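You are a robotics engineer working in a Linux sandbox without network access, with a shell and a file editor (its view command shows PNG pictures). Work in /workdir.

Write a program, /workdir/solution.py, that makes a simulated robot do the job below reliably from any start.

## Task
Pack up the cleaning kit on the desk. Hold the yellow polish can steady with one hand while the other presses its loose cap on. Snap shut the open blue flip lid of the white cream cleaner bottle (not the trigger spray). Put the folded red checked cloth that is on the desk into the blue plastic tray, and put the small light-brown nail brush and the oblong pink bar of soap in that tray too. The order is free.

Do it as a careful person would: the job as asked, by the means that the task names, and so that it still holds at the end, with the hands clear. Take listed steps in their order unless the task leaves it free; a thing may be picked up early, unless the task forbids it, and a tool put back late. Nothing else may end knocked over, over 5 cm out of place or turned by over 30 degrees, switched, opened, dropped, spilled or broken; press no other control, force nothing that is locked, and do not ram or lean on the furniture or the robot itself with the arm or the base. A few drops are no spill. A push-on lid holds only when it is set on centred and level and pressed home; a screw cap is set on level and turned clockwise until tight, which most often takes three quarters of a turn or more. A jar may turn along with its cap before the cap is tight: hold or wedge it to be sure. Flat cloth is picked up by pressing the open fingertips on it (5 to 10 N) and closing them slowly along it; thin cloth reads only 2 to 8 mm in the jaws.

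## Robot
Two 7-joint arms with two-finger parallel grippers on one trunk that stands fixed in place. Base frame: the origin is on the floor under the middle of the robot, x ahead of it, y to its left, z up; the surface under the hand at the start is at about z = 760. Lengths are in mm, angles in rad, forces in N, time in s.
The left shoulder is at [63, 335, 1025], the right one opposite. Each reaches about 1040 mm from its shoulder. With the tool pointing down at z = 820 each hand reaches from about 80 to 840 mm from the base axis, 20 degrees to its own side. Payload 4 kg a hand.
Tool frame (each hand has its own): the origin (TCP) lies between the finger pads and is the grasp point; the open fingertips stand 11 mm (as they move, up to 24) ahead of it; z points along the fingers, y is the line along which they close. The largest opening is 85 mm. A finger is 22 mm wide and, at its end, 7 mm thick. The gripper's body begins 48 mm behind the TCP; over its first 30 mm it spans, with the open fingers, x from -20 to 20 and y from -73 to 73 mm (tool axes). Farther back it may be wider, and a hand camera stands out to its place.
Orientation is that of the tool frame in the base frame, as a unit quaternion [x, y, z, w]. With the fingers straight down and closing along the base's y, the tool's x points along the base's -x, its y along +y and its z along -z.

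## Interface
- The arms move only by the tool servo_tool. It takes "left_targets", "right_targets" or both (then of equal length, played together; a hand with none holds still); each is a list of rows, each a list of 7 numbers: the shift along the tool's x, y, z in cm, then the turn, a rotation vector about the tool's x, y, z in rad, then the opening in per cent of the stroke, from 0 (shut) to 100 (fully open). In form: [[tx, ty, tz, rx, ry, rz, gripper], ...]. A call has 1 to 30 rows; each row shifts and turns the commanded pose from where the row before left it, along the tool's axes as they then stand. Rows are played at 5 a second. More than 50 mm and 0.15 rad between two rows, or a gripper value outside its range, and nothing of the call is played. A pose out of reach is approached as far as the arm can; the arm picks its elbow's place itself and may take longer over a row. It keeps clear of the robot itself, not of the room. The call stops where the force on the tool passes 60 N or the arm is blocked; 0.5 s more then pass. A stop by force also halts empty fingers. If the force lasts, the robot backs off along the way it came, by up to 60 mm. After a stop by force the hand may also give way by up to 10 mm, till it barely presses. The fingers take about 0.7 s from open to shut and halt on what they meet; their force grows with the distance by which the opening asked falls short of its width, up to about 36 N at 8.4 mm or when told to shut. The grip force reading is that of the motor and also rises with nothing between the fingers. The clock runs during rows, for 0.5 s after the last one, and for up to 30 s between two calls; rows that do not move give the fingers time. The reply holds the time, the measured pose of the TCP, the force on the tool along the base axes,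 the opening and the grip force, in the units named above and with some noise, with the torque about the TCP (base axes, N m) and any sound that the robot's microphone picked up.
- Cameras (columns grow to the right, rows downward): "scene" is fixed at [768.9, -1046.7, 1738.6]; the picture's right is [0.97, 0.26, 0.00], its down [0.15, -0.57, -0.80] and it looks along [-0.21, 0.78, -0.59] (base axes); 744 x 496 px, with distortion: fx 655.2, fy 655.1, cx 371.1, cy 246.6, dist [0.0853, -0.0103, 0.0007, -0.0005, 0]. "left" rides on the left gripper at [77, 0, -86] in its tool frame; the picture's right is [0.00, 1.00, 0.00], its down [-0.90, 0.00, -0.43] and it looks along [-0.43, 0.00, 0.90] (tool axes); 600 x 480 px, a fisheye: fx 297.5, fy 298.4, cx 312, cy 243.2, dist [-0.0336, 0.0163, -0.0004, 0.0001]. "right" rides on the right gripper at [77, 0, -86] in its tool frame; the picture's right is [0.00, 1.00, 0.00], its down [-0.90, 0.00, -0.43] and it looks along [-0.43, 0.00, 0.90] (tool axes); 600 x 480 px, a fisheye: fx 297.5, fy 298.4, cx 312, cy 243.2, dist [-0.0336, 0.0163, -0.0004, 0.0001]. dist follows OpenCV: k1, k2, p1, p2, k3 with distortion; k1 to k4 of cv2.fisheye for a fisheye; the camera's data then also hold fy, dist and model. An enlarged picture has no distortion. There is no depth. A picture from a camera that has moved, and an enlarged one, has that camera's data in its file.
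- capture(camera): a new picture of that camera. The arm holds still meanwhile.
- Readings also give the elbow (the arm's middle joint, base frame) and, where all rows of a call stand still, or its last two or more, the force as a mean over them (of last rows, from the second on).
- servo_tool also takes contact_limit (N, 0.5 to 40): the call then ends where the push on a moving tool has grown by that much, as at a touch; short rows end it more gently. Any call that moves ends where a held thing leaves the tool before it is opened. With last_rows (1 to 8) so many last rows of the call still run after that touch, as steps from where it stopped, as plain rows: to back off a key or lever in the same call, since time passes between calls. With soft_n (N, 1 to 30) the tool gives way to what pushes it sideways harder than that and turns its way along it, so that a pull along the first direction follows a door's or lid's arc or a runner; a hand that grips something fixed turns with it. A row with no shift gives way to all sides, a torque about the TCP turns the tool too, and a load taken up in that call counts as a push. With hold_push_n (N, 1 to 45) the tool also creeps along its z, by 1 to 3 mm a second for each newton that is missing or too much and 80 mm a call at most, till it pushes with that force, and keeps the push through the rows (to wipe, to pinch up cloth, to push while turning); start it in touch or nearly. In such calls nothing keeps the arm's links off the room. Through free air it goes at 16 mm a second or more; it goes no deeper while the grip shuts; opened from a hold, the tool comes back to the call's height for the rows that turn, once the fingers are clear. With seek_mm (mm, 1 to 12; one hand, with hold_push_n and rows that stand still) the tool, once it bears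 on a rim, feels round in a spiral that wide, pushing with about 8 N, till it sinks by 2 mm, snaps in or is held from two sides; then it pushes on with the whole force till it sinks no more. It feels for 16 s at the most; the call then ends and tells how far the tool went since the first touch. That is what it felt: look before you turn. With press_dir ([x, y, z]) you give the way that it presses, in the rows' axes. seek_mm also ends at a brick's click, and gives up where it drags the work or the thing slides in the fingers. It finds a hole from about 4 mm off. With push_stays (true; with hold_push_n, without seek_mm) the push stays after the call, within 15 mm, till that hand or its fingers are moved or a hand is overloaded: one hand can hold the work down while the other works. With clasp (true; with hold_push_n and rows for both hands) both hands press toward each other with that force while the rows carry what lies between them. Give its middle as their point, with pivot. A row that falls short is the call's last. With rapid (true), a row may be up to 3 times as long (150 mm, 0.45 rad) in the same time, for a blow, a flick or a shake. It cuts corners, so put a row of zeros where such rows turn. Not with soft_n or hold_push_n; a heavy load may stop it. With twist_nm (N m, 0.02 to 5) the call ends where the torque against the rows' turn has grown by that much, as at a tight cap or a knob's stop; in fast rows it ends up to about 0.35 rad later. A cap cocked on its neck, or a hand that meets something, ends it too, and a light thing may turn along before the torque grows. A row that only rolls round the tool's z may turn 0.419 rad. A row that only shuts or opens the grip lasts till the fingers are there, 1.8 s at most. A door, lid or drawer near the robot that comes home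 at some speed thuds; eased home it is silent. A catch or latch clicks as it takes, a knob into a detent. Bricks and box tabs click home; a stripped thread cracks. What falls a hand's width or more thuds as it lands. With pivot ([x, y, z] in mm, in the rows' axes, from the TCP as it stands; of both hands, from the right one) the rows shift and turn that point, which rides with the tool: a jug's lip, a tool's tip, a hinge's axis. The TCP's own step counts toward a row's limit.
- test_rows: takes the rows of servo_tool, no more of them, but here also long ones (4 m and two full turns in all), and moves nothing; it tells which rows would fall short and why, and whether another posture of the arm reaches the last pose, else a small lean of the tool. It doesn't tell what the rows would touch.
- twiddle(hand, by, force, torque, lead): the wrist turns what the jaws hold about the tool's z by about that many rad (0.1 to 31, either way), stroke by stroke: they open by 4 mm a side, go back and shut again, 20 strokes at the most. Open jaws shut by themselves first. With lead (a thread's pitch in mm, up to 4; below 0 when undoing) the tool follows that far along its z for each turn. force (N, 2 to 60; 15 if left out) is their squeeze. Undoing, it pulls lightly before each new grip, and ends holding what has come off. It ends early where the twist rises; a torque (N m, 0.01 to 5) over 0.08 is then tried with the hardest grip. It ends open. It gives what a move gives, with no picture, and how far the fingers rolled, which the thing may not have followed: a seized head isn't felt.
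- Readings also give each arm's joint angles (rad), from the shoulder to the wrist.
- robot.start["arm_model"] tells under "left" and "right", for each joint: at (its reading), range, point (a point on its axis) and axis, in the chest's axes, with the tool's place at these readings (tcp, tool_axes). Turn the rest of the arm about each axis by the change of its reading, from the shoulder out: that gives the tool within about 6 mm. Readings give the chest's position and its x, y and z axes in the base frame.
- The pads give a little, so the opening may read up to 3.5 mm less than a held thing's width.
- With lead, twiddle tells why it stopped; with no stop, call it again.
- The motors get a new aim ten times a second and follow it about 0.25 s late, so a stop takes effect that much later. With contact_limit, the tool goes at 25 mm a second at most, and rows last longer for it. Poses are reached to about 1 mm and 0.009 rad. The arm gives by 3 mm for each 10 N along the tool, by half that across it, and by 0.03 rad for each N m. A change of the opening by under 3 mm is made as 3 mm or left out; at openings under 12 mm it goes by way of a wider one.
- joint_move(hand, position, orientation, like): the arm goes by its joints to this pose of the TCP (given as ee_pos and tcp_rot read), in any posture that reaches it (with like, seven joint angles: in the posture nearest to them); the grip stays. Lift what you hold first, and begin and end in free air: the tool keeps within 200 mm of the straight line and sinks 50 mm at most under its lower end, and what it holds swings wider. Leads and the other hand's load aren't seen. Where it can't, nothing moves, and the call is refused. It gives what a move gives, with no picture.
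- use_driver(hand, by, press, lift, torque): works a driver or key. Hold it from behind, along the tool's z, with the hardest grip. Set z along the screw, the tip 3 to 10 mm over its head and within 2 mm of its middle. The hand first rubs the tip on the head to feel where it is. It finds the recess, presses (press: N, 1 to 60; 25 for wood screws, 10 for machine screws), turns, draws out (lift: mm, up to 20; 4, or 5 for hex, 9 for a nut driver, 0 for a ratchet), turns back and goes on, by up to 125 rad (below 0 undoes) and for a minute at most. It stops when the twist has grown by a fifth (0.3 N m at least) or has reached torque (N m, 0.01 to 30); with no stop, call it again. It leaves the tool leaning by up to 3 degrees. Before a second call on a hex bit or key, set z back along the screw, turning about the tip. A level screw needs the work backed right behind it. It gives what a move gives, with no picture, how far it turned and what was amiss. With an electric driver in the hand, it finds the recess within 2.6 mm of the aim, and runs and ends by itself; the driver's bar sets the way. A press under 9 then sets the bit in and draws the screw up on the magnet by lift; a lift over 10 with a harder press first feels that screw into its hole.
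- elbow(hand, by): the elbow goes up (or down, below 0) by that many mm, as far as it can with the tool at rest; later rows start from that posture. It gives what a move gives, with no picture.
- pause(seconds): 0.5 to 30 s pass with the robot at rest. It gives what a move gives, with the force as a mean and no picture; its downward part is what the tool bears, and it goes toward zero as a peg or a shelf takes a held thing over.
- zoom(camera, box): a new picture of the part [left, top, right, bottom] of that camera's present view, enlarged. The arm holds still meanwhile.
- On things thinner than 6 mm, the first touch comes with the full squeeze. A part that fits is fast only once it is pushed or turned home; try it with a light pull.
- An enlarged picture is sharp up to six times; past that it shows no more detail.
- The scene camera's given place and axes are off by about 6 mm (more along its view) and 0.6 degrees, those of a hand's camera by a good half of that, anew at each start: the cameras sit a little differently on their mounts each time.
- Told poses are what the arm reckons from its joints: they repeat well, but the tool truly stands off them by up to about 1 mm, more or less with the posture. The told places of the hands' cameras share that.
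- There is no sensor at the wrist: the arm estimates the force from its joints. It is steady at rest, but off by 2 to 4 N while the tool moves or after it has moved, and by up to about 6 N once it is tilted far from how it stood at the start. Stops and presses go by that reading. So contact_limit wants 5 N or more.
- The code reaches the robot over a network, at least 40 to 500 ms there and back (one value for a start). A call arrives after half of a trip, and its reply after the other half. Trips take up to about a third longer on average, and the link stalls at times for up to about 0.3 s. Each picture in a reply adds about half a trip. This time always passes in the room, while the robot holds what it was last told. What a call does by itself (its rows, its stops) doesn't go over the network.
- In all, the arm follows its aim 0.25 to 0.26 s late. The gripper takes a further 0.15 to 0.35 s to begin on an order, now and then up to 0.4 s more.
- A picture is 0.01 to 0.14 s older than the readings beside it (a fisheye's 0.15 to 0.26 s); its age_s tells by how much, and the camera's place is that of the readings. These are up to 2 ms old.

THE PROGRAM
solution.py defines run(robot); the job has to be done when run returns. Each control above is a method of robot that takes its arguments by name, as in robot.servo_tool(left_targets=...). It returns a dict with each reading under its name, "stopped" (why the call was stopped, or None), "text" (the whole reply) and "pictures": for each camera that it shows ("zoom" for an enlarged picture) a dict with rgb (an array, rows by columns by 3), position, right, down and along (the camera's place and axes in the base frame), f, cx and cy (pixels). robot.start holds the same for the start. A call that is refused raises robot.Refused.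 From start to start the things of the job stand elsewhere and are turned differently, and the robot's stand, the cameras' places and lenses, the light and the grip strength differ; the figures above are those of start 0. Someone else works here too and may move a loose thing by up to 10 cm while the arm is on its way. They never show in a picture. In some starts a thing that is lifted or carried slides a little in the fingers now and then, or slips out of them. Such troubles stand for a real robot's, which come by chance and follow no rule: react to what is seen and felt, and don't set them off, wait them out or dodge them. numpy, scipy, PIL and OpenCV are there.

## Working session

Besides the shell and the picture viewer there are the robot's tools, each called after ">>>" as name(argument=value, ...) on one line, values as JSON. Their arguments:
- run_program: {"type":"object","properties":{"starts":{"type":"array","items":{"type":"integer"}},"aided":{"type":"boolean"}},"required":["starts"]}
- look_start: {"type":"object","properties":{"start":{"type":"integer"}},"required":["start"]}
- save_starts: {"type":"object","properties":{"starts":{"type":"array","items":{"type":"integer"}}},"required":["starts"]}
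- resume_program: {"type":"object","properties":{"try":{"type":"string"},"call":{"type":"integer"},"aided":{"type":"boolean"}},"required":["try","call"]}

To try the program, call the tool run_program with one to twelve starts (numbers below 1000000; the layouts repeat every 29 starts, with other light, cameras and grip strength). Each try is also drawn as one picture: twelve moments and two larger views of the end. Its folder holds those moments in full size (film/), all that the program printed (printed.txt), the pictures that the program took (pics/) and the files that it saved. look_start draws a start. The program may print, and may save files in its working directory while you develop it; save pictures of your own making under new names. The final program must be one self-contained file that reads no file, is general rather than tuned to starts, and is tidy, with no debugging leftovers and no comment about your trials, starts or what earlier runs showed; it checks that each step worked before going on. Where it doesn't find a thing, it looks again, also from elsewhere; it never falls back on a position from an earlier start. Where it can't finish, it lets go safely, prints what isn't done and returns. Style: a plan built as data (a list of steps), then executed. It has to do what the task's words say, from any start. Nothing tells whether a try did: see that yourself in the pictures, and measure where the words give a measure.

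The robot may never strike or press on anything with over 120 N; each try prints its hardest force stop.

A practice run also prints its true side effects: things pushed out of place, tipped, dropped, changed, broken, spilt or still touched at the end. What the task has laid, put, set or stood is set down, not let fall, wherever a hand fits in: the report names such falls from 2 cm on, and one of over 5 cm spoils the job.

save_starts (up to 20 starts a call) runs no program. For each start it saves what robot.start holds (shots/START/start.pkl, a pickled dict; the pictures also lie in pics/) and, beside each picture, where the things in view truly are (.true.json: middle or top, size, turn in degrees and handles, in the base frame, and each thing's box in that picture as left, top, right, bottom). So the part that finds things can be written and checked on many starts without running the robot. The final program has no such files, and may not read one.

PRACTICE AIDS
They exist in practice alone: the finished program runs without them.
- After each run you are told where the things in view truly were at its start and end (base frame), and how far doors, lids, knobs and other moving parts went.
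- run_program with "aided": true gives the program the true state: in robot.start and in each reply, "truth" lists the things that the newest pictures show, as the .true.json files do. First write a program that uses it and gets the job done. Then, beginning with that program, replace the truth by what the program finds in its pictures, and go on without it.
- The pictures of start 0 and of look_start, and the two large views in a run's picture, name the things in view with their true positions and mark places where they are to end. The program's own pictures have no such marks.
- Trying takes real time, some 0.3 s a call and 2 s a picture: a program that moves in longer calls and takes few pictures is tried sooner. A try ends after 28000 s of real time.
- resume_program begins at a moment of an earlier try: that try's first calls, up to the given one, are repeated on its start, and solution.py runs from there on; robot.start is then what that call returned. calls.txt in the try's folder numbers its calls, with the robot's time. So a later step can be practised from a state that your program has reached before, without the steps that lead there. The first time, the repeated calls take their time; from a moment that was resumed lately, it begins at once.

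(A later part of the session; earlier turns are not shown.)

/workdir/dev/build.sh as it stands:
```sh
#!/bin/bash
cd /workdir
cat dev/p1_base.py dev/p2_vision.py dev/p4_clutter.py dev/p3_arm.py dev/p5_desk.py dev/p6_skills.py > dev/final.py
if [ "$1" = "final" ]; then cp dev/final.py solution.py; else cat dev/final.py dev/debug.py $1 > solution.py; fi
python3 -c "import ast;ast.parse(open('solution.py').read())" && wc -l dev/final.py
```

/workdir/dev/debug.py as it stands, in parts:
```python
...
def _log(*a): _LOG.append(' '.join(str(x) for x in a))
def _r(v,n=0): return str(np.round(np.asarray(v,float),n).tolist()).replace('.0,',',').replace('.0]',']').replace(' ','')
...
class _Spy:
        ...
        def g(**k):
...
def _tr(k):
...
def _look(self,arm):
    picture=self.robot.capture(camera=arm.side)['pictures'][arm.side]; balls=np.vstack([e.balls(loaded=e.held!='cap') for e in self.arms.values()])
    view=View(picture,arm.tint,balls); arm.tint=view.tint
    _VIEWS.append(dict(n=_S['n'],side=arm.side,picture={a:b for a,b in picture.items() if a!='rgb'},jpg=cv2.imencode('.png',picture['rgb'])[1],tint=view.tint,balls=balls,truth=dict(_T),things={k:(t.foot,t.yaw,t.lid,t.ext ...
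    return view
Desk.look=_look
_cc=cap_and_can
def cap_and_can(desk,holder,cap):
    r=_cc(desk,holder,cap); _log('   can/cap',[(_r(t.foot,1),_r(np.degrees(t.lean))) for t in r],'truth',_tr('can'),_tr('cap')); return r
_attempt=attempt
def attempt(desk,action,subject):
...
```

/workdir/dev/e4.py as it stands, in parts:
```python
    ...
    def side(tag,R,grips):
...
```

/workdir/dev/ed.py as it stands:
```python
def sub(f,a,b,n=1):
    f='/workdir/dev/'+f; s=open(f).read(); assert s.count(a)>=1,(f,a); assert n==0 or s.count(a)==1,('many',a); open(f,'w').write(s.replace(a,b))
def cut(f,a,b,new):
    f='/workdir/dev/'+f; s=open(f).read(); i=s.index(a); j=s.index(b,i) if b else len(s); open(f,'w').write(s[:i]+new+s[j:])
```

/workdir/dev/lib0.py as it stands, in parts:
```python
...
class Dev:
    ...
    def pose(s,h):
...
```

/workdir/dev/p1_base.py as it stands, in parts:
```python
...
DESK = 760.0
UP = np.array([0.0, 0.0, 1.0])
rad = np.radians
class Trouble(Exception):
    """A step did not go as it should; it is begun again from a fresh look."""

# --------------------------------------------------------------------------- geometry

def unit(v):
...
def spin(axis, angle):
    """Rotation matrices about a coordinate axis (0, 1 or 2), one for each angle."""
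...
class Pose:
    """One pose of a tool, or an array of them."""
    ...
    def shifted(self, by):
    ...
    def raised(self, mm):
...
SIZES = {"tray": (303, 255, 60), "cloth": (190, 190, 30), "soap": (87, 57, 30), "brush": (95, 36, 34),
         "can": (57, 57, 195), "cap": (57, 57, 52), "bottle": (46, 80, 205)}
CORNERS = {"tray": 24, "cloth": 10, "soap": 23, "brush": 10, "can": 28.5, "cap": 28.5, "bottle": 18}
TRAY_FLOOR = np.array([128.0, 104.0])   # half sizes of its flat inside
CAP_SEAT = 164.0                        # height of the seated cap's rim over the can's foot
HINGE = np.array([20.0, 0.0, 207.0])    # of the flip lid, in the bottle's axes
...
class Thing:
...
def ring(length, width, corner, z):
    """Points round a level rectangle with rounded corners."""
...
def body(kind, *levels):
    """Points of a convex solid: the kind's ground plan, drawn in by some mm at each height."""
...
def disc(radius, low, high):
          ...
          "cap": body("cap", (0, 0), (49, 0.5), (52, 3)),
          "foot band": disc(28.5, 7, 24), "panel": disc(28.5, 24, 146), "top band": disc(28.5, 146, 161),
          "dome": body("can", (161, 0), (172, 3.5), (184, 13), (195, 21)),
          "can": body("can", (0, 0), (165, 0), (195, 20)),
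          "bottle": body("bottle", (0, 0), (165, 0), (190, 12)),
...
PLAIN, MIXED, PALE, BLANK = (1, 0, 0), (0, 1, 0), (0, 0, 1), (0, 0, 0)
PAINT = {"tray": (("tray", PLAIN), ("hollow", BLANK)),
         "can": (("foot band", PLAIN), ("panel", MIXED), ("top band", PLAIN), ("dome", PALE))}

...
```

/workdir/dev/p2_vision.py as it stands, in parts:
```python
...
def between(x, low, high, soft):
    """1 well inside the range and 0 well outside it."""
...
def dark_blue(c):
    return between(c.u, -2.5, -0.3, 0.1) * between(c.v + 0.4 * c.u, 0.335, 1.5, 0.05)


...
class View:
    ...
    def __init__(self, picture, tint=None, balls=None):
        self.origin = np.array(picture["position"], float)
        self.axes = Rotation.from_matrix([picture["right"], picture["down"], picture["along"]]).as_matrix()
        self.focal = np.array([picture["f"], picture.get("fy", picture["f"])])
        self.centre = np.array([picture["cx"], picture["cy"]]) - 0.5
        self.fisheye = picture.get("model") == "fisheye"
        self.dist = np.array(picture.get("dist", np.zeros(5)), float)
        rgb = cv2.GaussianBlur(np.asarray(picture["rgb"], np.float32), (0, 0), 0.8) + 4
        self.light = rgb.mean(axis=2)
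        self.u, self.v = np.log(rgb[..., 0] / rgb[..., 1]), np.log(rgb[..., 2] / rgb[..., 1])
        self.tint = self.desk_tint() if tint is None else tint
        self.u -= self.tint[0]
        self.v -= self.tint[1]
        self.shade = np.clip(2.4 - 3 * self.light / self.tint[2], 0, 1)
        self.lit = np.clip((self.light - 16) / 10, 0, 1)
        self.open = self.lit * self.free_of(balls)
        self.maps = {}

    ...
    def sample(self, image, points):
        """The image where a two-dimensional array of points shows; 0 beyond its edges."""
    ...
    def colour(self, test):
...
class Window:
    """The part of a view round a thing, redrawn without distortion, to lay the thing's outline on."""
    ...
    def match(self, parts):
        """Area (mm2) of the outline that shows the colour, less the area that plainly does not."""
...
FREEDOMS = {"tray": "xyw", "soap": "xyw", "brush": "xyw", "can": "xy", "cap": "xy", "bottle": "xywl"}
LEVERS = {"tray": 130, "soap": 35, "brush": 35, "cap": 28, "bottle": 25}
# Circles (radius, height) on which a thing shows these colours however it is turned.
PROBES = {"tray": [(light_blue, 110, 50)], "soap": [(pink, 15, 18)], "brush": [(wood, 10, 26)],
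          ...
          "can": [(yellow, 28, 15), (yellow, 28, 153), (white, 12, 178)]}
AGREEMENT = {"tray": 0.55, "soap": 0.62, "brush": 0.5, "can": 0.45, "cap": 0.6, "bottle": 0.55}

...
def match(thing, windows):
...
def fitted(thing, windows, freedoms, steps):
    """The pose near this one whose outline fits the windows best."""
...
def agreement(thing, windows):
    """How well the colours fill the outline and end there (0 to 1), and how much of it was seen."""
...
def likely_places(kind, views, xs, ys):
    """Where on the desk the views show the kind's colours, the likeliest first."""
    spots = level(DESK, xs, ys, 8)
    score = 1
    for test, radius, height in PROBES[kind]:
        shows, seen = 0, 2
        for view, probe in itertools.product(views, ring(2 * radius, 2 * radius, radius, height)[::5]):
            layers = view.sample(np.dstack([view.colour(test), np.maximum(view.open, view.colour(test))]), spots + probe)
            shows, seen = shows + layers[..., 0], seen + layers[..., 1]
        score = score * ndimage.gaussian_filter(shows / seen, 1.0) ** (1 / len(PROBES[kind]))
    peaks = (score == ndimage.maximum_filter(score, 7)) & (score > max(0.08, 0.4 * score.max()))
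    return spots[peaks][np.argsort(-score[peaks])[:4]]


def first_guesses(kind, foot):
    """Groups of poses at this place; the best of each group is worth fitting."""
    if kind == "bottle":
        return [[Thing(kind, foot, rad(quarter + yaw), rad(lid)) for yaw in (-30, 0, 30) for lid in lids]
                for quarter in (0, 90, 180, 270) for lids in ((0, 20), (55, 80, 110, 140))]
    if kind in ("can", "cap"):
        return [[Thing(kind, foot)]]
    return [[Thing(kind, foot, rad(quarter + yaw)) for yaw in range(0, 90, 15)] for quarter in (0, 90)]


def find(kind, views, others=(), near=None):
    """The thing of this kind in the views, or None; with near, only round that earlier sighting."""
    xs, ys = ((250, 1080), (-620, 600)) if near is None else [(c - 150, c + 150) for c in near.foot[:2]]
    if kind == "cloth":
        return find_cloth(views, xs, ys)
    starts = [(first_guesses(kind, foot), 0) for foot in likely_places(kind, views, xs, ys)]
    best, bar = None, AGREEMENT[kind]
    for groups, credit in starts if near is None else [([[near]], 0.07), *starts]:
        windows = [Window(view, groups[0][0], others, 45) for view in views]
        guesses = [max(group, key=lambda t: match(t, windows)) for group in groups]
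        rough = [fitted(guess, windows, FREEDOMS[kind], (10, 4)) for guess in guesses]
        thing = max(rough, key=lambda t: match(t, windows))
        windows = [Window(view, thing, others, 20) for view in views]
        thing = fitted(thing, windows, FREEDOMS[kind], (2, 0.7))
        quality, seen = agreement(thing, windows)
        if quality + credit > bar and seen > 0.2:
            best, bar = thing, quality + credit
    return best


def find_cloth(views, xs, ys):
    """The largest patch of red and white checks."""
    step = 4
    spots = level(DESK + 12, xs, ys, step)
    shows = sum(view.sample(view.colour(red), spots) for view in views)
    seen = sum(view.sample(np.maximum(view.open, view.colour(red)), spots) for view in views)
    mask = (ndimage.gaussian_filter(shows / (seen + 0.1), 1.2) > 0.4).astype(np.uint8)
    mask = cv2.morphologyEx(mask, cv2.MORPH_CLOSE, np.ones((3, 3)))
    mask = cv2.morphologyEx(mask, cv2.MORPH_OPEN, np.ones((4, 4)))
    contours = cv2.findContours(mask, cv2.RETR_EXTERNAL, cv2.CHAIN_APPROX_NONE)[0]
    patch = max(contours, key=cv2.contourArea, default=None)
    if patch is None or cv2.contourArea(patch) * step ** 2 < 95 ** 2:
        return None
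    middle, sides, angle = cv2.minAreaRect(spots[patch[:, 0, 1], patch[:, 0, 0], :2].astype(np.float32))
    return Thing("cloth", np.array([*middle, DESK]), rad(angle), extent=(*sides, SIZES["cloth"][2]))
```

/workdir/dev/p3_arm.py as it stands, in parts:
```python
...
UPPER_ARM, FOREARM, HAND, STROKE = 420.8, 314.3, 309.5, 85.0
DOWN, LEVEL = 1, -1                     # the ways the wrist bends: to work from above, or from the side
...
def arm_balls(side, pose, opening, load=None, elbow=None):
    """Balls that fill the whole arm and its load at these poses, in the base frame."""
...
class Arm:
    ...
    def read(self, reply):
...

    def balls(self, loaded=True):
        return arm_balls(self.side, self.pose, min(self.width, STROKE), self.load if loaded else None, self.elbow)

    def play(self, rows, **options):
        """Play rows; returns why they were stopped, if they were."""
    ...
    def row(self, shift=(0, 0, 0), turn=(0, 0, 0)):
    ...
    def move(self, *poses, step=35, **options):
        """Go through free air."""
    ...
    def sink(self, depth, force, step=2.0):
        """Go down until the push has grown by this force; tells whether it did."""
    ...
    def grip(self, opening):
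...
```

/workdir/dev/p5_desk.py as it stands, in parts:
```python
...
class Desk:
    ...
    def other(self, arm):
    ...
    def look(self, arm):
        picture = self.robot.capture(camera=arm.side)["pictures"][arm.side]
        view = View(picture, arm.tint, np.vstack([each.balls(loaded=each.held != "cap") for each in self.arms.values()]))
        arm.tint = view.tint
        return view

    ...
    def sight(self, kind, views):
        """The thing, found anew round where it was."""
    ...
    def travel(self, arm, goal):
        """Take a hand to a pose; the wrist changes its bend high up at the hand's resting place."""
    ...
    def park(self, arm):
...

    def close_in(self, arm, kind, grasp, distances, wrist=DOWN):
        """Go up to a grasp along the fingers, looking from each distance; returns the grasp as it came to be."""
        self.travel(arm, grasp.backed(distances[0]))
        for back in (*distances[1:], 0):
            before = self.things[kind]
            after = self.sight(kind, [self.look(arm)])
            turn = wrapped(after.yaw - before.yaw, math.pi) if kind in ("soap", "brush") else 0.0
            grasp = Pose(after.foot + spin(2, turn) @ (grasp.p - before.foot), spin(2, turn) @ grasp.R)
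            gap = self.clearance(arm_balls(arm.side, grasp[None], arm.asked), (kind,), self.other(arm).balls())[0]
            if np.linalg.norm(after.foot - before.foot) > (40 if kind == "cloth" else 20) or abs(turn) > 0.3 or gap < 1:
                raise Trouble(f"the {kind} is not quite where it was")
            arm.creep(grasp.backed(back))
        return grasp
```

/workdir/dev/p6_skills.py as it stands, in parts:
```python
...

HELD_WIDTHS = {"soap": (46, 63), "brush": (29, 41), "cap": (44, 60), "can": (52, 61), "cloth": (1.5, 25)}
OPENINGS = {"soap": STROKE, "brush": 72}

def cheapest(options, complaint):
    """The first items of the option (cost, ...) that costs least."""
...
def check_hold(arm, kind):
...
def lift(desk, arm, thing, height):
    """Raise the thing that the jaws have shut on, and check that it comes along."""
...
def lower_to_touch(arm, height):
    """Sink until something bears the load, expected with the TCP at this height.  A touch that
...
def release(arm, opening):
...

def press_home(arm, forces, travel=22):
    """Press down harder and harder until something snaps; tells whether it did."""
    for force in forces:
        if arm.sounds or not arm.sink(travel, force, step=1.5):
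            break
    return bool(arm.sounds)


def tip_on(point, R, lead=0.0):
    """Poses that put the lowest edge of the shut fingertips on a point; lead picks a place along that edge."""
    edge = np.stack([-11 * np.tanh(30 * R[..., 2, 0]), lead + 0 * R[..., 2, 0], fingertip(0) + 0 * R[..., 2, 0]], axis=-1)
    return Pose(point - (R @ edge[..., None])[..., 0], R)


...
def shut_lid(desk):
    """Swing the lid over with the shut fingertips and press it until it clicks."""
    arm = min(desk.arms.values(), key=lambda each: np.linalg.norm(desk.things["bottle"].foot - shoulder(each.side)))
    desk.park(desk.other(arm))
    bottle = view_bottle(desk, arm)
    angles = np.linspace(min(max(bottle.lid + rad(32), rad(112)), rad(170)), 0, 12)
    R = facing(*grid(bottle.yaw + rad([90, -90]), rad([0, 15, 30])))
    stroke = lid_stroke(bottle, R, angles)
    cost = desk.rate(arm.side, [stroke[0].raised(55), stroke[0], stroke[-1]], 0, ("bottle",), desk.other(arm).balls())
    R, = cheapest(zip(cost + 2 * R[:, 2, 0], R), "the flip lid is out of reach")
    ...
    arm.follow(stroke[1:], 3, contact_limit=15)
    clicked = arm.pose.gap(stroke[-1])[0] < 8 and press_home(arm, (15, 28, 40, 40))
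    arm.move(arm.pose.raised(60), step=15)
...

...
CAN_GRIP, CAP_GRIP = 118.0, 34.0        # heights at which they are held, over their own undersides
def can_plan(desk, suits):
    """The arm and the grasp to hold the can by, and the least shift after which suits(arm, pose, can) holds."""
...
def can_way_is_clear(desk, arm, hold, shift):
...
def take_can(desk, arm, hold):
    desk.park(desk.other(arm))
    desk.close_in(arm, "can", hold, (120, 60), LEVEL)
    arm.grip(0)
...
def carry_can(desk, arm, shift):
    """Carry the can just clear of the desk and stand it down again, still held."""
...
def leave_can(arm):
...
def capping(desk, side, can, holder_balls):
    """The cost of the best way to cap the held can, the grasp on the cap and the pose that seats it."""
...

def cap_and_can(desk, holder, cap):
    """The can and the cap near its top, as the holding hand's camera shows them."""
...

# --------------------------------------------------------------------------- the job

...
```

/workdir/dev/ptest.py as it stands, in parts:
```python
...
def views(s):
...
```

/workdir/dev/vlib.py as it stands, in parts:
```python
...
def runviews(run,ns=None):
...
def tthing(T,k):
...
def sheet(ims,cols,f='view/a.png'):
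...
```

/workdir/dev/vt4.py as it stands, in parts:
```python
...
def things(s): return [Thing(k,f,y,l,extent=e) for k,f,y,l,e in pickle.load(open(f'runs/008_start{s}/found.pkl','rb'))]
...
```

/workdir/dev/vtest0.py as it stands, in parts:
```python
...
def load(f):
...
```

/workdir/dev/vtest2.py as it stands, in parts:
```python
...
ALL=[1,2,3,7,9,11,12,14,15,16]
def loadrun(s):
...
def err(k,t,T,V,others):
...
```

View /workdir/view/a.png

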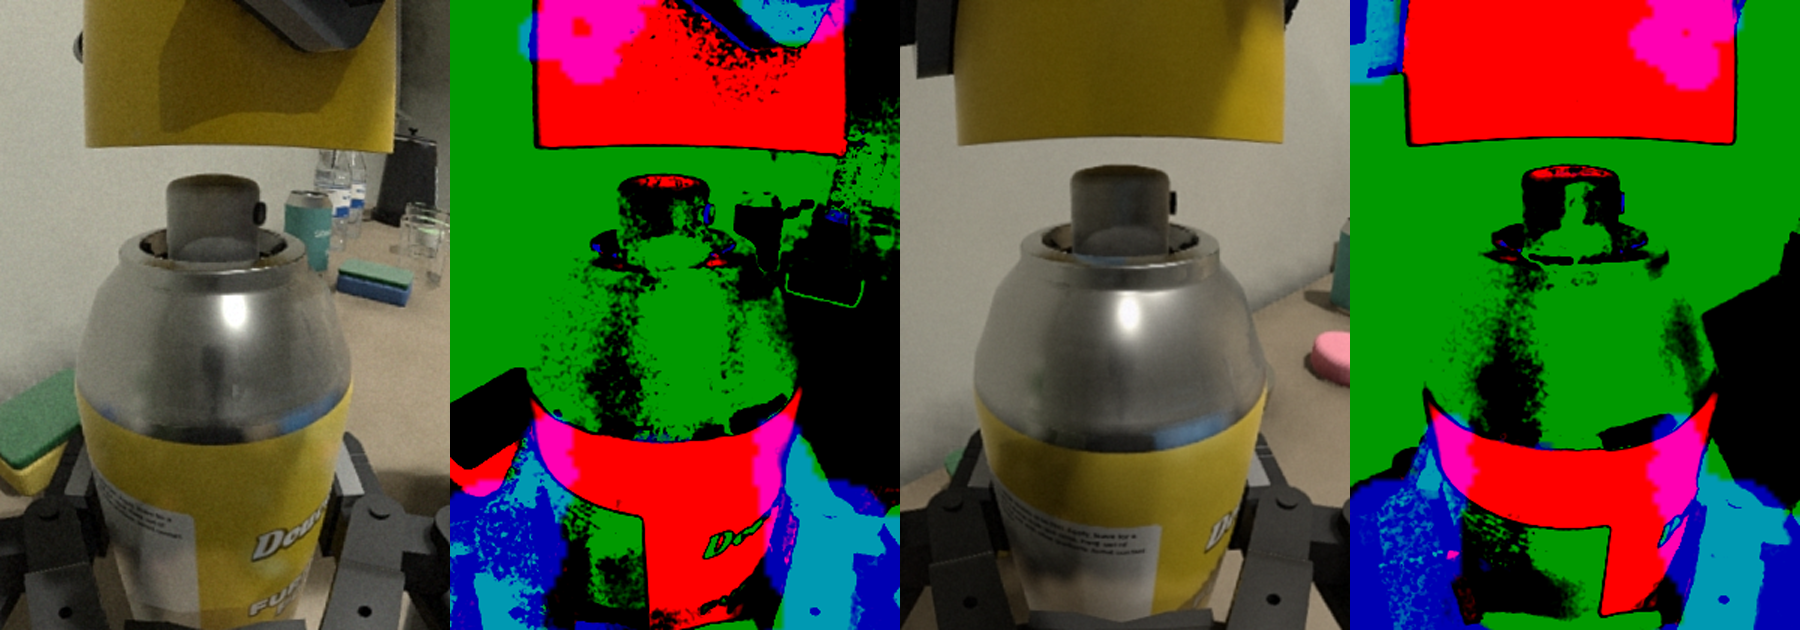

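```bash
cd /workdir && python3 - <<'E'
exec(open('/workdir/dev/ed.py').read())
f='p2_vision.py'
sub(f,'''    return between(c.u, -2.5, -0.3, 0.1) * between(c.v + 0.4 * c.u, 0.335, 1.5, 0.05)
''','''    return between(c.u, -2.5, -0.13, 0.05) * between(c.v + 0.4 * c.u + 0.6 * np.maximum(c.u + 0.33, 0), 0.335, 1.5, 0.05)
''')
sub(f,'''        self.light = rgb.mean(axis=2)
''','''        self.light, self.yellowness = rgb.mean(axis=2), rgb[..., 1] - rgb[..., 2]
''')
cut(f,'# Circles (radius','AGREEMENT =','''# Circles on which a thing shows these colours however it is turned: radius, height, and 1 if they face outward.
PROBES = {"tray": [(light_blue, 110, 50, 0)], "soap": [(pink, 15, 18, 0)], "brush": [(wood, 10, 26, 0)],
          "cap": [(deep_yellow, 15, 30, 0)], "bottle": [(dark_blue, 10, 200, 0), (white, 24, 165, 0)],
          "can": [(yellow, 28, 152, 1), (white, 12, 178, 0)]}
''')
cut(f,'    for test, radius, height in PROBES','def first_guesses','''    for test, radius, height, outward in PROBES[kind]:
        shows, seen = 0, 1.5
        for view in views:
            maps = np.dstack([view.colour(test), np.maximum(view.open, view.colour(test))])
            toward = unit(view.origin - spots - height * UP)
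            for probe in ring(2 * radius, 2 * radius, radius, height)[::5]:
                weight = np.clip(2 * toward[..., :2] @ probe[:2] / radius - 0.3, 0, 1) if outward else 1
                layers = view.sample(maps, spots + probe)
                shows, seen = shows + weight * layers[..., 0], seen + weight * layers[..., 1]
        score = score * ndimage.gaussian_filter(shows / seen, 0.8) ** (1 / len(PROBES[kind]))
    peaks = (score == ndimage.maximum_filter(score, 7)) & (score > max(0.08, 0.4 * score.max()))
    return spots[peaks][np.argsort(-score[peaks])[:5]]


''')
cut(f,'    starts = [(first_guesses','def find_cloth','''    starts = [(first_guesses(kind, foot), 1.0) for foot in likely_places(kind, views, xs, ys)]
    best, highest = None, -np.inf
    for groups, credit in starts if near is None else [([[near]], 1.03), *starts]:
        windows = [Window(view, groups[0][0], others, 45) for view in views]
        guesses = [max(group, key=lambda t: match(t, windows)) for group in groups]
        rough = [fitted(guess, windows, FREEDOMS[kind], (10, 4)) for guess in guesses]
        thing = max(rough, key=lambda t: match(t, windows))
        windows = [Window(view, thing, others, 20) for view in views]
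        thing = fitted(thing, windows, FREEDOMS[kind], (2, 0.7))
        quality, seen = agreement(thing, windows)
        score = credit * (match(thing, windows) if kind in ("tray", "bottle") else quality)
        if quality > AGREEMENT[kind] and seen > 0.2 and score > highest:
            best, highest = thing, score
    return best


def yellow_edge(view, guess, heights, rising):
    """Measure an upright yellow cylinder of the can's width that is seen from the side.  Its flanks,
    between these heights over guess, give its axis; returns the point of that axis at which the
    yellow begins (rising) or ends, near the height of guess."""
    radius = CORNERS["can"]
    way = (guess - view.origin) * [1, 1, 0]
    far = np.linalg.norm(way)
    turns = np.arange(-0.7, 0.7, 0.002)
    fan = view.origin * [1, 1, 0] + spin(2, turns) @ unit(way) * math.sqrt(far ** 2 - radius ** 2)
    profile = view.sample(view.yellowness, fan + (guess[2] + np.linspace(*heights, 16))[:, None, None] * UP).mean(axis=0)
    slope = ndimage.gaussian_filter1d(profile, 2, order=1)
    ranges = radius / np.sin(np.maximum(turns - turns[:, None], 1e-3) / 2)
    strength = np.minimum(slope[:, None], -slope) + 0.2 * (slope[:, None] - slope)
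    right, left = np.unravel_index(np.argmax(np.where(np.abs(ranges - far) < 25, strength, 0)), strength.shape)
    if strength[right, left] < 1.5:
        raise Trouble("the yellow outline is not clear")
    ahead = spin(2, (turns[right] + turns[left]) / 2) @ unit(way)
    axis = view.origin * [1, 1, 0] + ranges[right, left] * ahead + guess[2] * UP
    rises = np.arange(-14, 14, 0.25)
    front = axis - radius * spin(2, rad(np.arange(-50, 51, 5))) @ ahead + rises[:, None, None] * UP
    slope = ndimage.gaussian_filter1d(view.sample(view.yellowness, front).mean(axis=1), 3, order=1)
    print(round(strength[right,left],1),end=' ')
    return axis + rises[np.argmax(slope if rising else -slope)] * UP


''')
f='p1_base.py'
sub(f,'''          "foot band": disc(28.5, 7, 24), "panel": disc(28.5, 24, 146), "top band": disc(28.5, 146, 161),
          "dome": body("can", (161, 0), (172, 3.5), (184, 13), (195, 21)),
''','''          "label": disc(28, 5, BAND[0]), "band": disc(28, *BAND),
          "dome": body("can", (BAND[1], 0.5), (172, 3.5), (184, 13), (195, 21)),
''')
sub(f,'''(("foot band", PLAIN), ("panel", MIXED), ("top band", PLAIN), ("dome", PALE))''','''(("label", MIXED), ("band", PLAIN), ("dome", PALE))''')
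sub(f,'''CAP_SEAT = 164.0 ''','''BAND = (145.0, 159.0)                   # heights between which the can is yellow all round
CAP_SEAT = 164.0 ''')
E
dev/build.sh; cat > dev/v3.py <<'E'
exec(open('dev/vlib.py').read())
for run,ns in(('010_start2',[86,88,100,102,104]),('010_start3',[84,86,98,102])):
    V=runviews(run,ns)
    for n in ns:
        v=V[n]; T=v.d['truth']; can=tthing(T,'can').foot+BAND[1]*UP; cap=tthing(T,'cap').foot; R=v.d['poses']['left'][1]
        try:
            a=yellow_edge(v,can+[4,-4,0],(-16,-2),False); line=f'{run} {n} can {np.round((a-can)@R,1)}'
            if cap[2]>900: b=yellow_edge(v,cap+[-4,4,0],(1,11),True); line+=f' cap {np.round((b-cap)@R,1)}'
            print(line)
        except Trouble as e: print(e)
E
python3 dev/v3.py
cat > dev/vt8.py <<'E'
exec(open('dev/vlib.py').read())
exec(open('dev/vtest2.py').read().split("\n#MAIN")[0])
def surveys():
    for s in ALL: T,V,B=loadrun(s); yield s,T,V,B[:2]
    for r in sorted(glob.glob('runs/01*')):
        ds=pickle.load(open(r+'/views.pkl','rb'))[:6]; V=list(runviews(r[5:],[d['n'] for d in ds]).values())
        T={}
        for v in V[3::-1]: T.update(v.d['truth'])
        yield r[5:],T,V[:4],V[4:]
#MAIN
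for s,T,V,B in surveys():
    c=tthing(T,'can').foot; line=f'{s}:'
    for foot in likely_places('can',V,(250,1080),(-620,600)):
        t=Thing('can',foot); W=[Window(v,t,[],45) for v in V]; t=fitted(t,W,'xy',(10,4,2,.7)); q=agreement(t,W)
        line+=f" {'T'+str(np.round(t.foot-c)[:2]) if np.linalg.norm(t.foot-c)<20 else 'f'} {q[0]:.2f}/{q[1]:.1f}"
    b=find('bottle',V); print(line,'|',err('bottle',b,T,V,()),err('bottle',find('bottle',B,(),b),T,B,()))
E
python3 dev/vt8.py
```

```text
1391 dev/final.py
7.6 010_start2 86 can [-0.5 -1.1 12.4]
5.9 010_start2 88 can [0.1 0.4 9.5]
3.6 5.8 010_start2 100 can [ -7.4  -8.8 -15.6] cap [-0.8  0.3  5.3]
3.3 5.4 010_start2 102 can [ -7.4  -8.8 -15.5] cap [-1.1 -0.1  4.4]
3.4 5.5 010_start2 104 can [ -7.4  -8.8 -15.5] cap [-0.6 -0.3  4.4]
6.8 010_start3 84 can [ 2.7  0.8 14.1]
6.1 010_start3 86 can [2.8 0.7 9.3]
4.9 4.6 010_start3 98 can [3.5 1.3 6. ] cap [2.7 0.2 5.4]
4.4 3.6 010_start3 102 can [3.6 1.4 6.2] cap [1.7 0.9 5.5]
1: T[ 2. -3.] 0.75/4.0 f 0.00/1.0 |  bottle -1,-1,4d lid78 q0.81  bottle -1,0,-3d lid80 q0.82
2: T[3. 3.] 0.71/4.1 |  bottle 3,2,4d lid78 q0.84  bottle 3,0,-2d lid80 q0.85
3: T[ 5. -2.] 0.77/4.1 |  bottle 2,1,-3d lid79 q0.85  bottle 1,0,-1d lid81 q0.86
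7: T[4. 1.] 0.73/4.1 f 0.00/1.1 |  bottle 2,-3,0d lid80 q0.82  bottle 0,-3,0d lid82 q0.86
9: T[6. 3.] 0.70/4.1 |  bottle 3,-1,-3d lid80 q0.82  bottle 3,-1,-1d lid81 q0.87
11: T[3. 4.] 0.54/4.2 f 0.00/3.1 f 0.00/0.2 f 0.01/4.2 |  bottle 1,-2,2d lid83 q0.76  bottle 2,-3,-1d lid81 q0.84
12: T[0. 1.] 0.71/4.1 f 0.00/3.1 |  bottle -1,1,0d lid80 q0.84  bottle -1,1,0d lid81 q0.86
14: T[ 1. -1.] 0.73/4.2 |  bottle 1,-1,4d lid81 q0.79  bottle 2,-1,-1d lid81 q0.86
15: T[11. -3.] 0.70/4.2 |  bottle 1,2,5d lid81 q0.81  bottle 1,2,-1d lid79 q0.86
16: T[ 5. -6.] 0.74/4.2 f 0.00/3.1 |  bottle 3,-4,0d lid78 q0.82  bottle -1,-5,0d lid81 q0.85
010_start0: T[ 0. -4.] 0.68/4.1 f 0.00/1.3 |  bottle 0,-2,3d lid72 q0.83  bottle -1,-3,-1d lid77 q0.81
010_start2: T[3. 3.] 0.70/4.1 |  bottle 3,2,4d lid78 q0.84  bottle 3,1,-2d lid76 q0.84
010_start3: T[ 6. -2.] 0.77/4.1 |  bottle 3,0,0d lid80 q0.85  bottle 1,1,-1d lid76 q0.84
```

```bash
cd /workdir && cat > dev/v4.py <<'E'
exec(open('dev/vlib.py').read())
ims=[]
for run,ns in(('010_start2',[88,100]),('010_start3',[86,98])):
    V=runviews(run,ns)
    for n in ns:
        v=V[n]; T=v.d['truth']; g=tthing(T,'can').foot
        way=(g-v.origin)*[1,1,0]; far=np.linalg.norm(way); turns=np.arange(-.7,.7,.002)
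        fan=v.origin*[1,1,0]+spin(2,turns)@unit(way)*math.sqrt(far**2-27**2); zs=np.arange(185,125,-.25)
        P=fan+(g[2]+zs)[:,None,None]*UP
        a=v.sample(v.rgb,P).astype(np.uint8); b=np.clip(v.sample(v.yellowness,P)*2.5,0,255).astype(np.uint8); b=np.dstack([b]*3)
        for z in(143,157):
            for im in(a,b): im[int((185-z)*4),::4]=(255,0,0)
        ims.append(np.hstack([a,b]))
sheet(ims,1)
E
python3 dev/v4.py && echo ok
```

```text
ok
```

View /workdir/view/a.png

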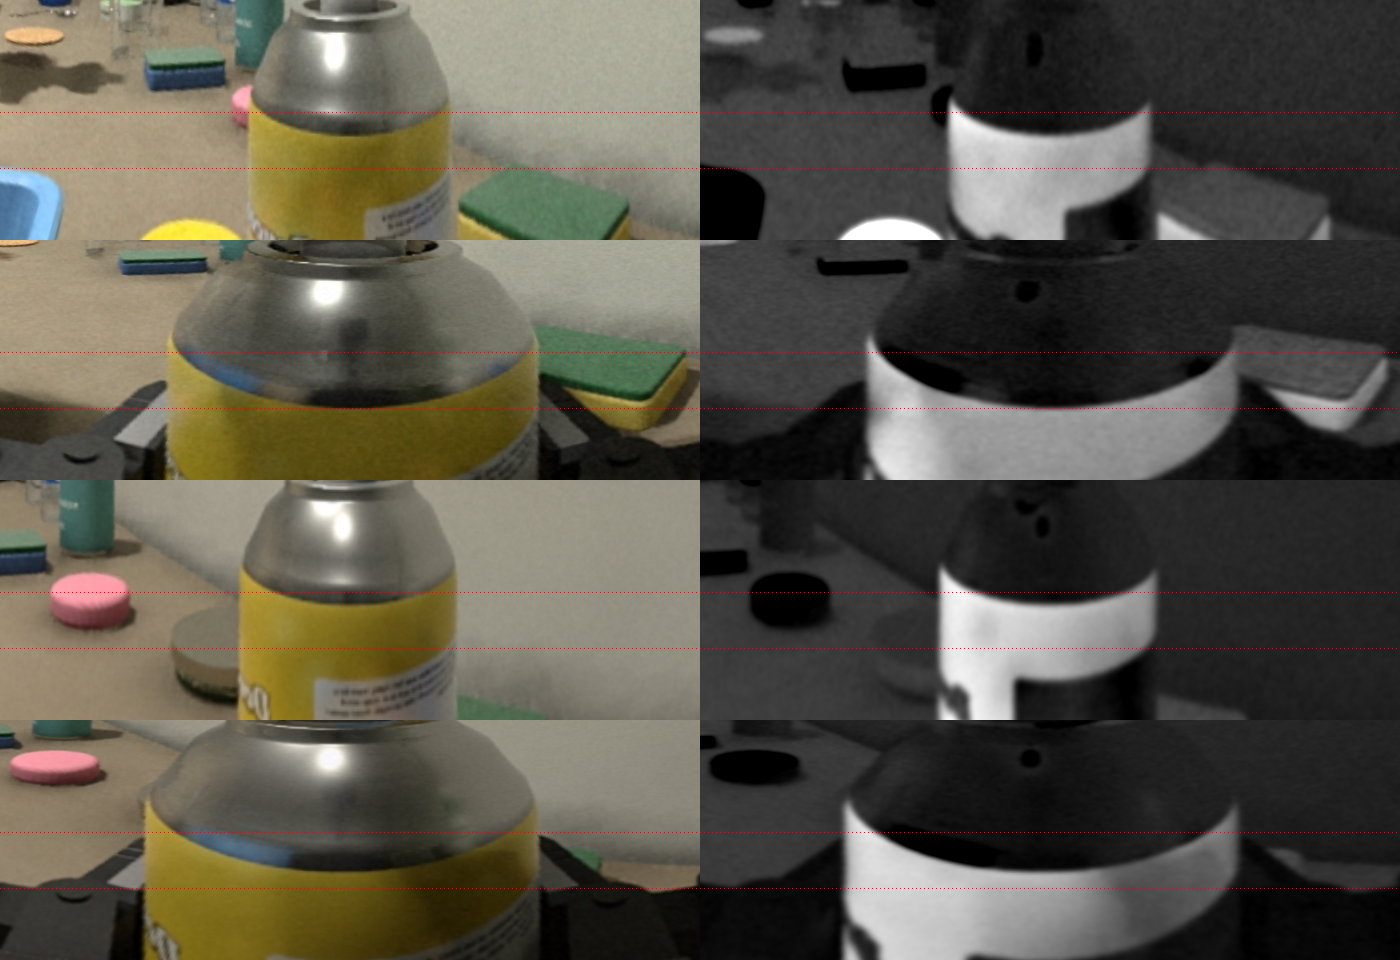

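```bash
cd /workdir && python3 - <<'E'
exec(open('/workdir/dev/ed.py').read())
f='p2_vision.py'
cut(f,'def yellow_edge','def find_cloth','''def yellow_edge(view, guess, begins):
    """The middle of the level circle near guess at which the can's band ends, or the cap begins, seen
    from the side.  The bearings of the two flanks give the axis, the front gives the height."""
    radius = 27.0
    under, way = view.origin * [1, 1, 0] + guess[2] * UP, (guess - view.origin) * [1, 1, 0]
    far = np.linalg.norm(way)
    turns, rises = np.arange(-0.7, 0.7, 0.002), np.linspace(*((1, 11) if begins else (-15, -3)), 16)
    fan = under + spin(2, turns) @ unit(way) * math.sqrt(far ** 2 - radius ** 2)
    slope = ndimage.gaussian_filter1d(view.sample(view.yellowness, fan + rises[:, None, None] * UP).mean(axis=0), 2, order=1)
    middles, ranges = (turns[:, None] + turns) / 2, radius / np.sin(np.maximum(turns - turns[:, None], 1e-3) / 2)
    strength = np.sqrt(np.maximum(slope[:, None], 0) * np.maximum(-slope, 0))
    best = np.unravel_index(np.argmax(strength / (1 + (middles * far / 10) ** 2 + ((ranges - far) / 15) ** 2)), ranges.shape)
    if strength[best] < 1.5 or abs(ranges[best] - far) > 25:
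        raise Trouble("the yellow outline is not clear")
    ahead, rises = spin(2, middles[best]) @ unit(way), np.arange(-14, 14, 0.25)
    axis = under + ranges[best] * ahead
    front = axis - radius * spin(2, rad(np.arange(-50, 51, 5))) @ ahead + rises[:, None, None] * UP
    slope = ndimage.gaussian_filter1d(view.sample(view.yellowness, front).mean(axis=1), 3, order=1)
    return axis + rises[np.argmax(slope if begins else -slope)] * UP


''')
sub(f,'"can": 0.45','"can": 0.35')
sub('p1_base.py','BAND = (145.0, 159.0)','BAND = (146.0, 160.0)')
f='p5_desk.py'
sub(f,'def close_in(self, arm, kind, grasp, distances, wrist=DOWN):','def close_in(self, arm, kind, grasp, distances):')
sub(f,'''            before = self.things[kind]
            after = self.sight(kind, [self.look(arm)])
''','''            before, view = self.things[kind], self.look(arm)
            after = self.sight(kind, [view])
            if kind == "can":
                after.foot = np.array([*yellow_edge(view, after.foot + BAND[1] * UP, begins=False)[:2], DESK])
''')
sub(f,"each.balls(loaded=each.held != \"cap\")","each.balls()")
sub('debug.py',"e.balls(loaded=e.held!='cap')","e.balls()")
f='p3_arm.py'
sub(f,'''    def balls(self, loaded=True):
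        return arm_balls(self.side, self.pose, min(self.width, STROKE), self.load if loaded else None, self.elbow)
''','''    def balls(self):
        return arm_balls(self.side, self.pose, min(self.width, STROKE), self.load, self.elbow)
''')
f='p6_skills.py'
sub(f,'(120, 60), LEVEL)','(120, 60))')
cut(f,'def press_home','def tip_on','''def press_home(arm, forces):
    """Press down harder and harder until something is heard to snap; tells whether it was."""
    for force in forces:
        if not arm.sounds:
            arm.play([arm.row()] * 6, hold_push_n=force, press_dir=(-UP @ arm.pose.R).tolist())
    return bool(arm.sounds)


''')
sub(f,'press_home(arm, (15, 28, 40, 40))','press_home(arm, PRESSES)')
sub(f,'''OPENINGS = {''','''PRESSES = (12, 20, 28, 36, 45)
OPENINGS = {''')
sub(f,'"cap": (44, 60)','"cap": (49, 60)')
cut(f,'def cap_and_can','# ------------------------------------------------------------------------'+'--- the job','''def centre_cap(desk, holder, capper):
    """Steer the cap over the can by the holding hand's camera; returns how far it has to sink."""
    hang = -CAP_GRIP * UP
    for _ in range(5):
        check_hold(capper, "cap")
        view = desk.look(holder)
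        seat = yellow_edge(view, desk.things["can"].foot + BAND[1] * UP, begins=False) + (CAP_SEAT - BAND[1]) * UP
        hang = yellow_edge(view, capper.pose.p + hang, begins=True) - capper.pose.p
        way = seat - capper.pose.p - hang
        if np.linalg.norm(way[:2]) < 1.6:
            return -way[2]
        capper.move(capper.pose.shifted(way * [1, 1, 0]), step=5)
    raise Trouble("the cap can't be centred over the can")


def set_cap_on(desk, holder, capper, seat):
    """Let the held cap down over the can's dome until it sits on its seat."""
    desk.travel(capper, seat.raised(55))
    for _ in range(3):
        capper.move(Pose(np.array([*capper.pose.p[:2], seat.p[2] + 37]), seat.R), step=8)
        seated = capper.pose.p[2] - centre_cap(desk, holder, capper)
        capper.sounds = ""
        if lower_to_touch(capper, seated) and capper.pose.p[2] < seated + 6:
            return check_hold(capper, "cap")
    capper.move(capper.pose.raised(40), step=8)
    raise Trouble("the cap does not sit down on the can")


def press_cap(desk, capper):
    """Press the cap by its sides and, if that is not enough, on its top; tells whether it snapped on."""
    snapped = press_home(capper, PRESSES[:2])
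    release(capper, STROKE)
    capper.move(capper.pose.raised(55), step=12)
    if not snapped:
        capper.grip(0)
        top = tip_on(desk.things["can"].foot + (CAP_SEAT + SIZES["cap"][2]) * UP, capper.pose.R)
        capper.move(top.raised(15), step=10)
        snapped = lower_to_touch(capper, top.p[2]) and press_home(capper, PRESSES[1:])
        capper.move(capper.pose.raised(40), step=12)
        capper.grip(STROKE)
    return snapped


def cap_can(desk):
    """Hold the can with one hand; with the other set the cap on and press it home."""
    holder, hold, shift = can_plan(
        desk, lambda arm, pose, can: capping(desk, desk.other(arm).side, can, arm_balls(arm.side, pose, 57))[0])
    capper = desk.other(holder)
    take_can(desk, holder, hold)
    carry_can(desk, holder, shift)
    can = desk.things["can"]
    grasp, seat = cheapest([capping(desk, capper.side, can, holder.balls())], "the cap can't be brought to the can")
    desk.close_in(capper, "cap", grasp, (90, 45))
    capper.grip(47)
    lift(desk, capper, desk.things["cap"], 45)
    set_cap_on(desk, holder, capper, seat)
    if press_cap(desk, capper):
        desk.fastened.add("can")
    desk.park(capper)
    if desk.can_home is not None and can_way_is_clear(desk, holder, holder.pose, desk.can_home - can.foot):
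        carry_can(desk, holder, desk.can_home - can.foot)
    leave_can(holder)


''')
cut('debug.py','_cc=cap_and_can','_attempt=','''_ye=yellow_edge
def yellow_edge(view,guess,begins):
    r=_ye(view,guess,begins); t=_tr('cap' if begins else 'can')
    _log('   edge','cap' if begins else 'can',_r(r,1),'err',t and _r(r-[*t['centre'][:2],t['foot_top_z'][0]+(0 if begins else 160)],1)); return r
''')
E
dev/build.sh; sed -i 's/,(-16,-2),False/,False/; s/,(1,11),True/,True/' dev/v3.py; python3 dev/v3.py
```

```text
1402 dev/final.py
010_start2 86 can [-0.2 -1.2  4.2]
010_start2 88 can [0.7 0.2 2.6]
010_start2 100 can [ 0.9 -0.3  1.6] cap [-1.2  0.1  0.4]
010_start2 102 can [ 0.7 -0.2  1.8] cap [-1.4  0.1  0.8]
010_start2 104 can [ 0.9 -0.3  1.6] cap [-0.9 -0.2  0.7]
010_start3 84 can [3.2 0.3 4.5]
010_start3 86 can [3.3 0.6 2.8]
010_start3 98 can [4.2 1.2 2.2] cap [2.6 0.2 0.8]
010_start3 102 can [4.2 1.2 2.4] cap [1.5 0.1 2.8]
```

>>> run_program(starts=[0,3,1,4], aided=true)

```text
start 0: the program ran to its end; ended at 304 s after 120 calls; force stops 0; side effects: none; picture: runs/011_start0/film.png
truly, at the start (base frame, mm): furniture polish can middle [682.0, -107.0, 857.0], turned 76.0 degrees; cream cleaner flip lid middle [570.0, -330.0, 987.0], turned to 80.0 degrees (shut 0.0, open 150.0); checked cloth middle [468.0, 177.0, 765.0], its own corners [[565.0, 81.0, 761.0], [553.0, 81.0, 768.0], [568.0, 123.0, 766.0], [564.0, 98.0, 764.0]], 25% lying open; blue plastic tray middle [443.0, -113.0, 790.0], turned -68.0 degrees; nail brush middle [795.0, 96.0, 777.0], turned 132.0 degrees; bar of soap middle [743.0, 220.0, 775.0], turned -20.0 degrees; cream cleaner middle [570.0, -350.0, 863.0], turned 0.0 degrees
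truly, at the end (base frame, mm): furniture polish can middle [682.0, -107.0, 857.0], turned 76.0 degrees; cream cleaner flip lid middle [570.0, -350.0, 970.0], turned to -0.0 degrees (shut 0.0, open 150.0); checked cloth middle [486.0, -90.0, 780.0], its own corners [[535.0, -176.0, 773.0], [465.0, -158.0, 766.0], [456.0, -179.0, 776.0], [460.0, -180.0, 766.0]], 17% lying open; blue plastic tray middle [443.0, -113.0, 790.0], turned -68.0 degrees; nail brush middle [344.0, -83.0, 781.0], turned -25.0 degrees; bar of soap middle [374.0, -164.0, 779.0], turned 27.0 degrees; cream cleaner middle [570.0, -350.0, 863.0], turned 0.0 degrees; lid middle [682.0, -107.0, 950.0], turned -107.0 degrees; spray bottle trigger middle [894.0, 244.0, 985.0], turned to -0.0 degrees (shut 0.0, open 20.0)
truly, parts that move: cream cleaner flip lid turns from 0 (shut) to 150 (open) degrees: 80 at the start, -0 to 80 on the way, -0 at the end; spray bottle trigger turns from 0 (shut) to 20 (open) degrees: -0 at the start, -0 to -0 on the way, -0 at the end; middle desk drawer slides from 0 (shut) to 380 (open) mm: 0 at the start, 0 to 0 on the way, 0 at the end
All done.

start 3: the program ran to its end; ended at 367 s after 163 calls; force stops 0; side effects: none; picture: runs/011_start3/film.png
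truly, at the start (base frame, mm): furniture polish can middle [834.0, -109.0, 857.0], turned -45.0 degrees; cream cleaner flip lid middle [570.0, -330.0, 987.0], turned to 80.0 degrees (shut 0.0, open 150.0); checked cloth middle [468.0, 177.0, 765.0], its own corners [[565.0, 81.0, 761.0], [553.0, 81.0, 768.0], [568.0, 123.0, 766.0], [564.0, 98.0, 764.0]], 25% lying open; blue plastic tray middle [472.0, -110.0, 790.0], turned 178.0 degrees; nail brush middle [727.0, 93.0, 777.0], turned -64.0 degrees; bar of soap middle [839.0, 127.0, 775.0], turned 17.0 degrees; cream cleaner middle [570.0, -350.0, 863.0], turned 0.0 degrees
truly, at the end (base frame, mm): furniture polish can middle [834.0, -109.0, 857.0], turned -46.0 degrees; cream cleaner flip lid middle [570.0, -350.0, 970.0], turned to -0.0 degrees (shut 0.0, open 150.0); checked cloth middle [469.0, -60.0, 781.0], its own corners [[567.0, -20.0, 768.0], [528.0, -86.0, 765.0], [538.0, -121.0, 768.0], [544.0, -115.0, 765.0]], 16% lying open; blue plastic tray middle [472.0, -110.0, 790.0], turned 178.0 degrees; nail brush middle [428.0, -184.0, 781.0], turned -47.0 degrees; bar of soap middle [522.0, -174.0, 779.0], turned -30.0 degrees; cream cleaner middle [570.0, -350.0, 863.0], turned 0.0 degrees; spray bottle trigger middle [894.0, 244.0, 985.0], turned to -0.0 degrees (shut 0.0, open 20.0)
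truly, parts that move: cream cleaner flip lid turns from 0 (shut) to 150 (open) degrees: 80 at the start, -0 to 80 on the way, -0 at the end; spray bottle trigger turns from 0 (shut) to 20 (open) degrees: -0 at the start, -0 to -0 on the way, -0 at the end
#51 the soap is not quite where it was
#70 the tray does not stay put
All done.

start 1: the program ran to its end; ended at 406 s after 173 calls; force stops 0; side effects: none; picture: runs/011_start1/film.png
truly, at the start (base frame, mm): furniture polish can middle [797.0, 71.0, 857.0], turned -53.0 degrees; cream cleaner flip lid middle [620.0, -280.0, 987.0], turned to 80.0 degrees (shut 0.0, open 150.0); checked cloth middle [518.0, 227.0, 765.0], its own corners [[615.0, 131.0, 761.0], [603.0, 131.0, 768.0], [618.0, 173.0, 766.0], [614.0, 148.0, 764.0]], 25% lying open; blue plastic tray middle [577.0, -97.0, 790.0], turned -97.0 degrees; nail brush middle [783.0, 158.0, 777.0], turned -20.0 degrees; bar of soap middle [792.0, 360.0, 775.0], turned 75.0 degrees
truly, at the end (base frame, mm): furniture polish can middle [798.0, 69.0, 857.0], turned -54.0 degrees; cream cleaner flip lid middle [620.0, -300.0, 970.0], turned to -0.0 degrees (shut 0.0, open 150.0); checked cloth middle [524.0, -84.0, 781.0], its own corners [[493.0, -180.0, 773.0], [477.0, -117.0, 765.0], [443.0, -120.0, 782.0], [445.0, -126.0, 766.0]], 17% lying open; blue plastic tray middle [577.0, -97.0, 790.0], turned -97.0 degrees; nail brush middle [657.0, -69.0, 781.0], turned -67.0 degrees; bar of soap middle [607.0, 142.0, 788.0], turned -35.0 degrees; cream cleaner middle [620.0, -300.0, 863.0], turned 0.0 degrees
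truly, parts that move: cream cleaner flip lid turns from 0 (shut) to 150 (open) degrees: 80 at the start, -0 to 80 on the way, -0 at the end; spray bottle trigger turns from 0 (shut) to 20 (open) degrees: -0 at the start, -0 to -0 on the way, -0 at the end
#51 the soap is not quite where it was
#70 the tray does not stay put
#95 the left hand was stopped: stopped in row 22 (left hand): the held thing left the tool; the commanded pose is now the measured one
#95 the soap is not in the left hand, whose jaws read 2 mm
#159 it found no way there; nothing moved
#170 no grasp reaches the soap
#170 no grasp reaches the soap
Not done: put the soap in the tray

start 4: the program ran to its end; ended at 752 s after 293 calls; force stops 0; side effects: none; picture: runs/011_start4/film.png
truly, at the start (base frame, mm): furniture polish can middle [798.0, 111.0, 857.0], turned -116.0 degrees; cream cleaner flip lid middle [570.0, -280.0, 987.0], turned to 80.0 degrees (shut 0.0, open 150.0); checked cloth middle [468.0, 227.0, 765.0], its own corners [[565.0, 131.0, 761.0], [553.0, 131.0, 768.0], [568.0, 173.0, 766.0], [564.0, 148.0, 764.0]], 25% lying open; blue plastic tray middle [483.0, -66.0, 790.0], turned 168.0 degrees; nail brush middle [722.0, 5.0, 777.0], turned -56.0 degrees; bar of soap middle [769.0, 200.0, 775.0], turned -178.0 degrees; cream cleaner middle [570.0, -300.0, 863.0], turned 0.0 degrees
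truly, at the end (base frame, mm): furniture polish can middle [798.0, 109.0, 857.0], turned -118.0 degrees; cream cleaner flip lid middle [570.0, -300.0, 970.0], turned to -0.0 degrees (shut 0.0, open 150.0); checked cloth middle [486.0, -9.0, 781.0], its own corners [[588.0, -12.0, 765.0], [563.0, -27.0, 765.0], [573.0, -62.0, 766.0], [556.0, -90.0, 765.0]], 17% lying open; blue plastic tray middle [483.0, -66.0, 790.0], turned 168.0 degrees; nail brush middle [527.0, -135.0, 808.0], turned -60.0 degrees; bar of soap middle [510.0, -135.0, 779.0], turned 110.0 degrees; cream cleaner middle [570.0, -300.0, 863.0], turned 0.0 degrees; spray bottle trigger middle [894.0, 294.0, 985.0], turned to -0.0 degrees (shut 0.0, open 20.0); tumbler middle [770.0, -630.0, 806.0], turned 0.0 degrees
truly, parts that move: cream cleaner flip lid turns from 0 (shut) to 150 (open) degrees: 80 at the start, -0 to 80 on the way, -0 at the end; spray bottle trigger turns from 0 (shut) to 20 (open) degrees: -0 at the start, -0 to -0 on the way, -0 at the end
#38 the cloth is not in the left hand, whose jaws read 63 mm
#81 the soap is not where it was
#95 the soap is not where it was
#109 the soap is not quite where it was
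#141 the cap is not where it was
#168 the cap is not where it was
#196 the cap is not where it was
#204 the soap is not quite where it was
#206 the soap is not where it was
#220 the soap is not quite where it was
#232 the cap is not where it was
#261 the cap is not where it was
#288 the cap is not where it was
Not done: put the soap in the tray; press the cap on the can
```

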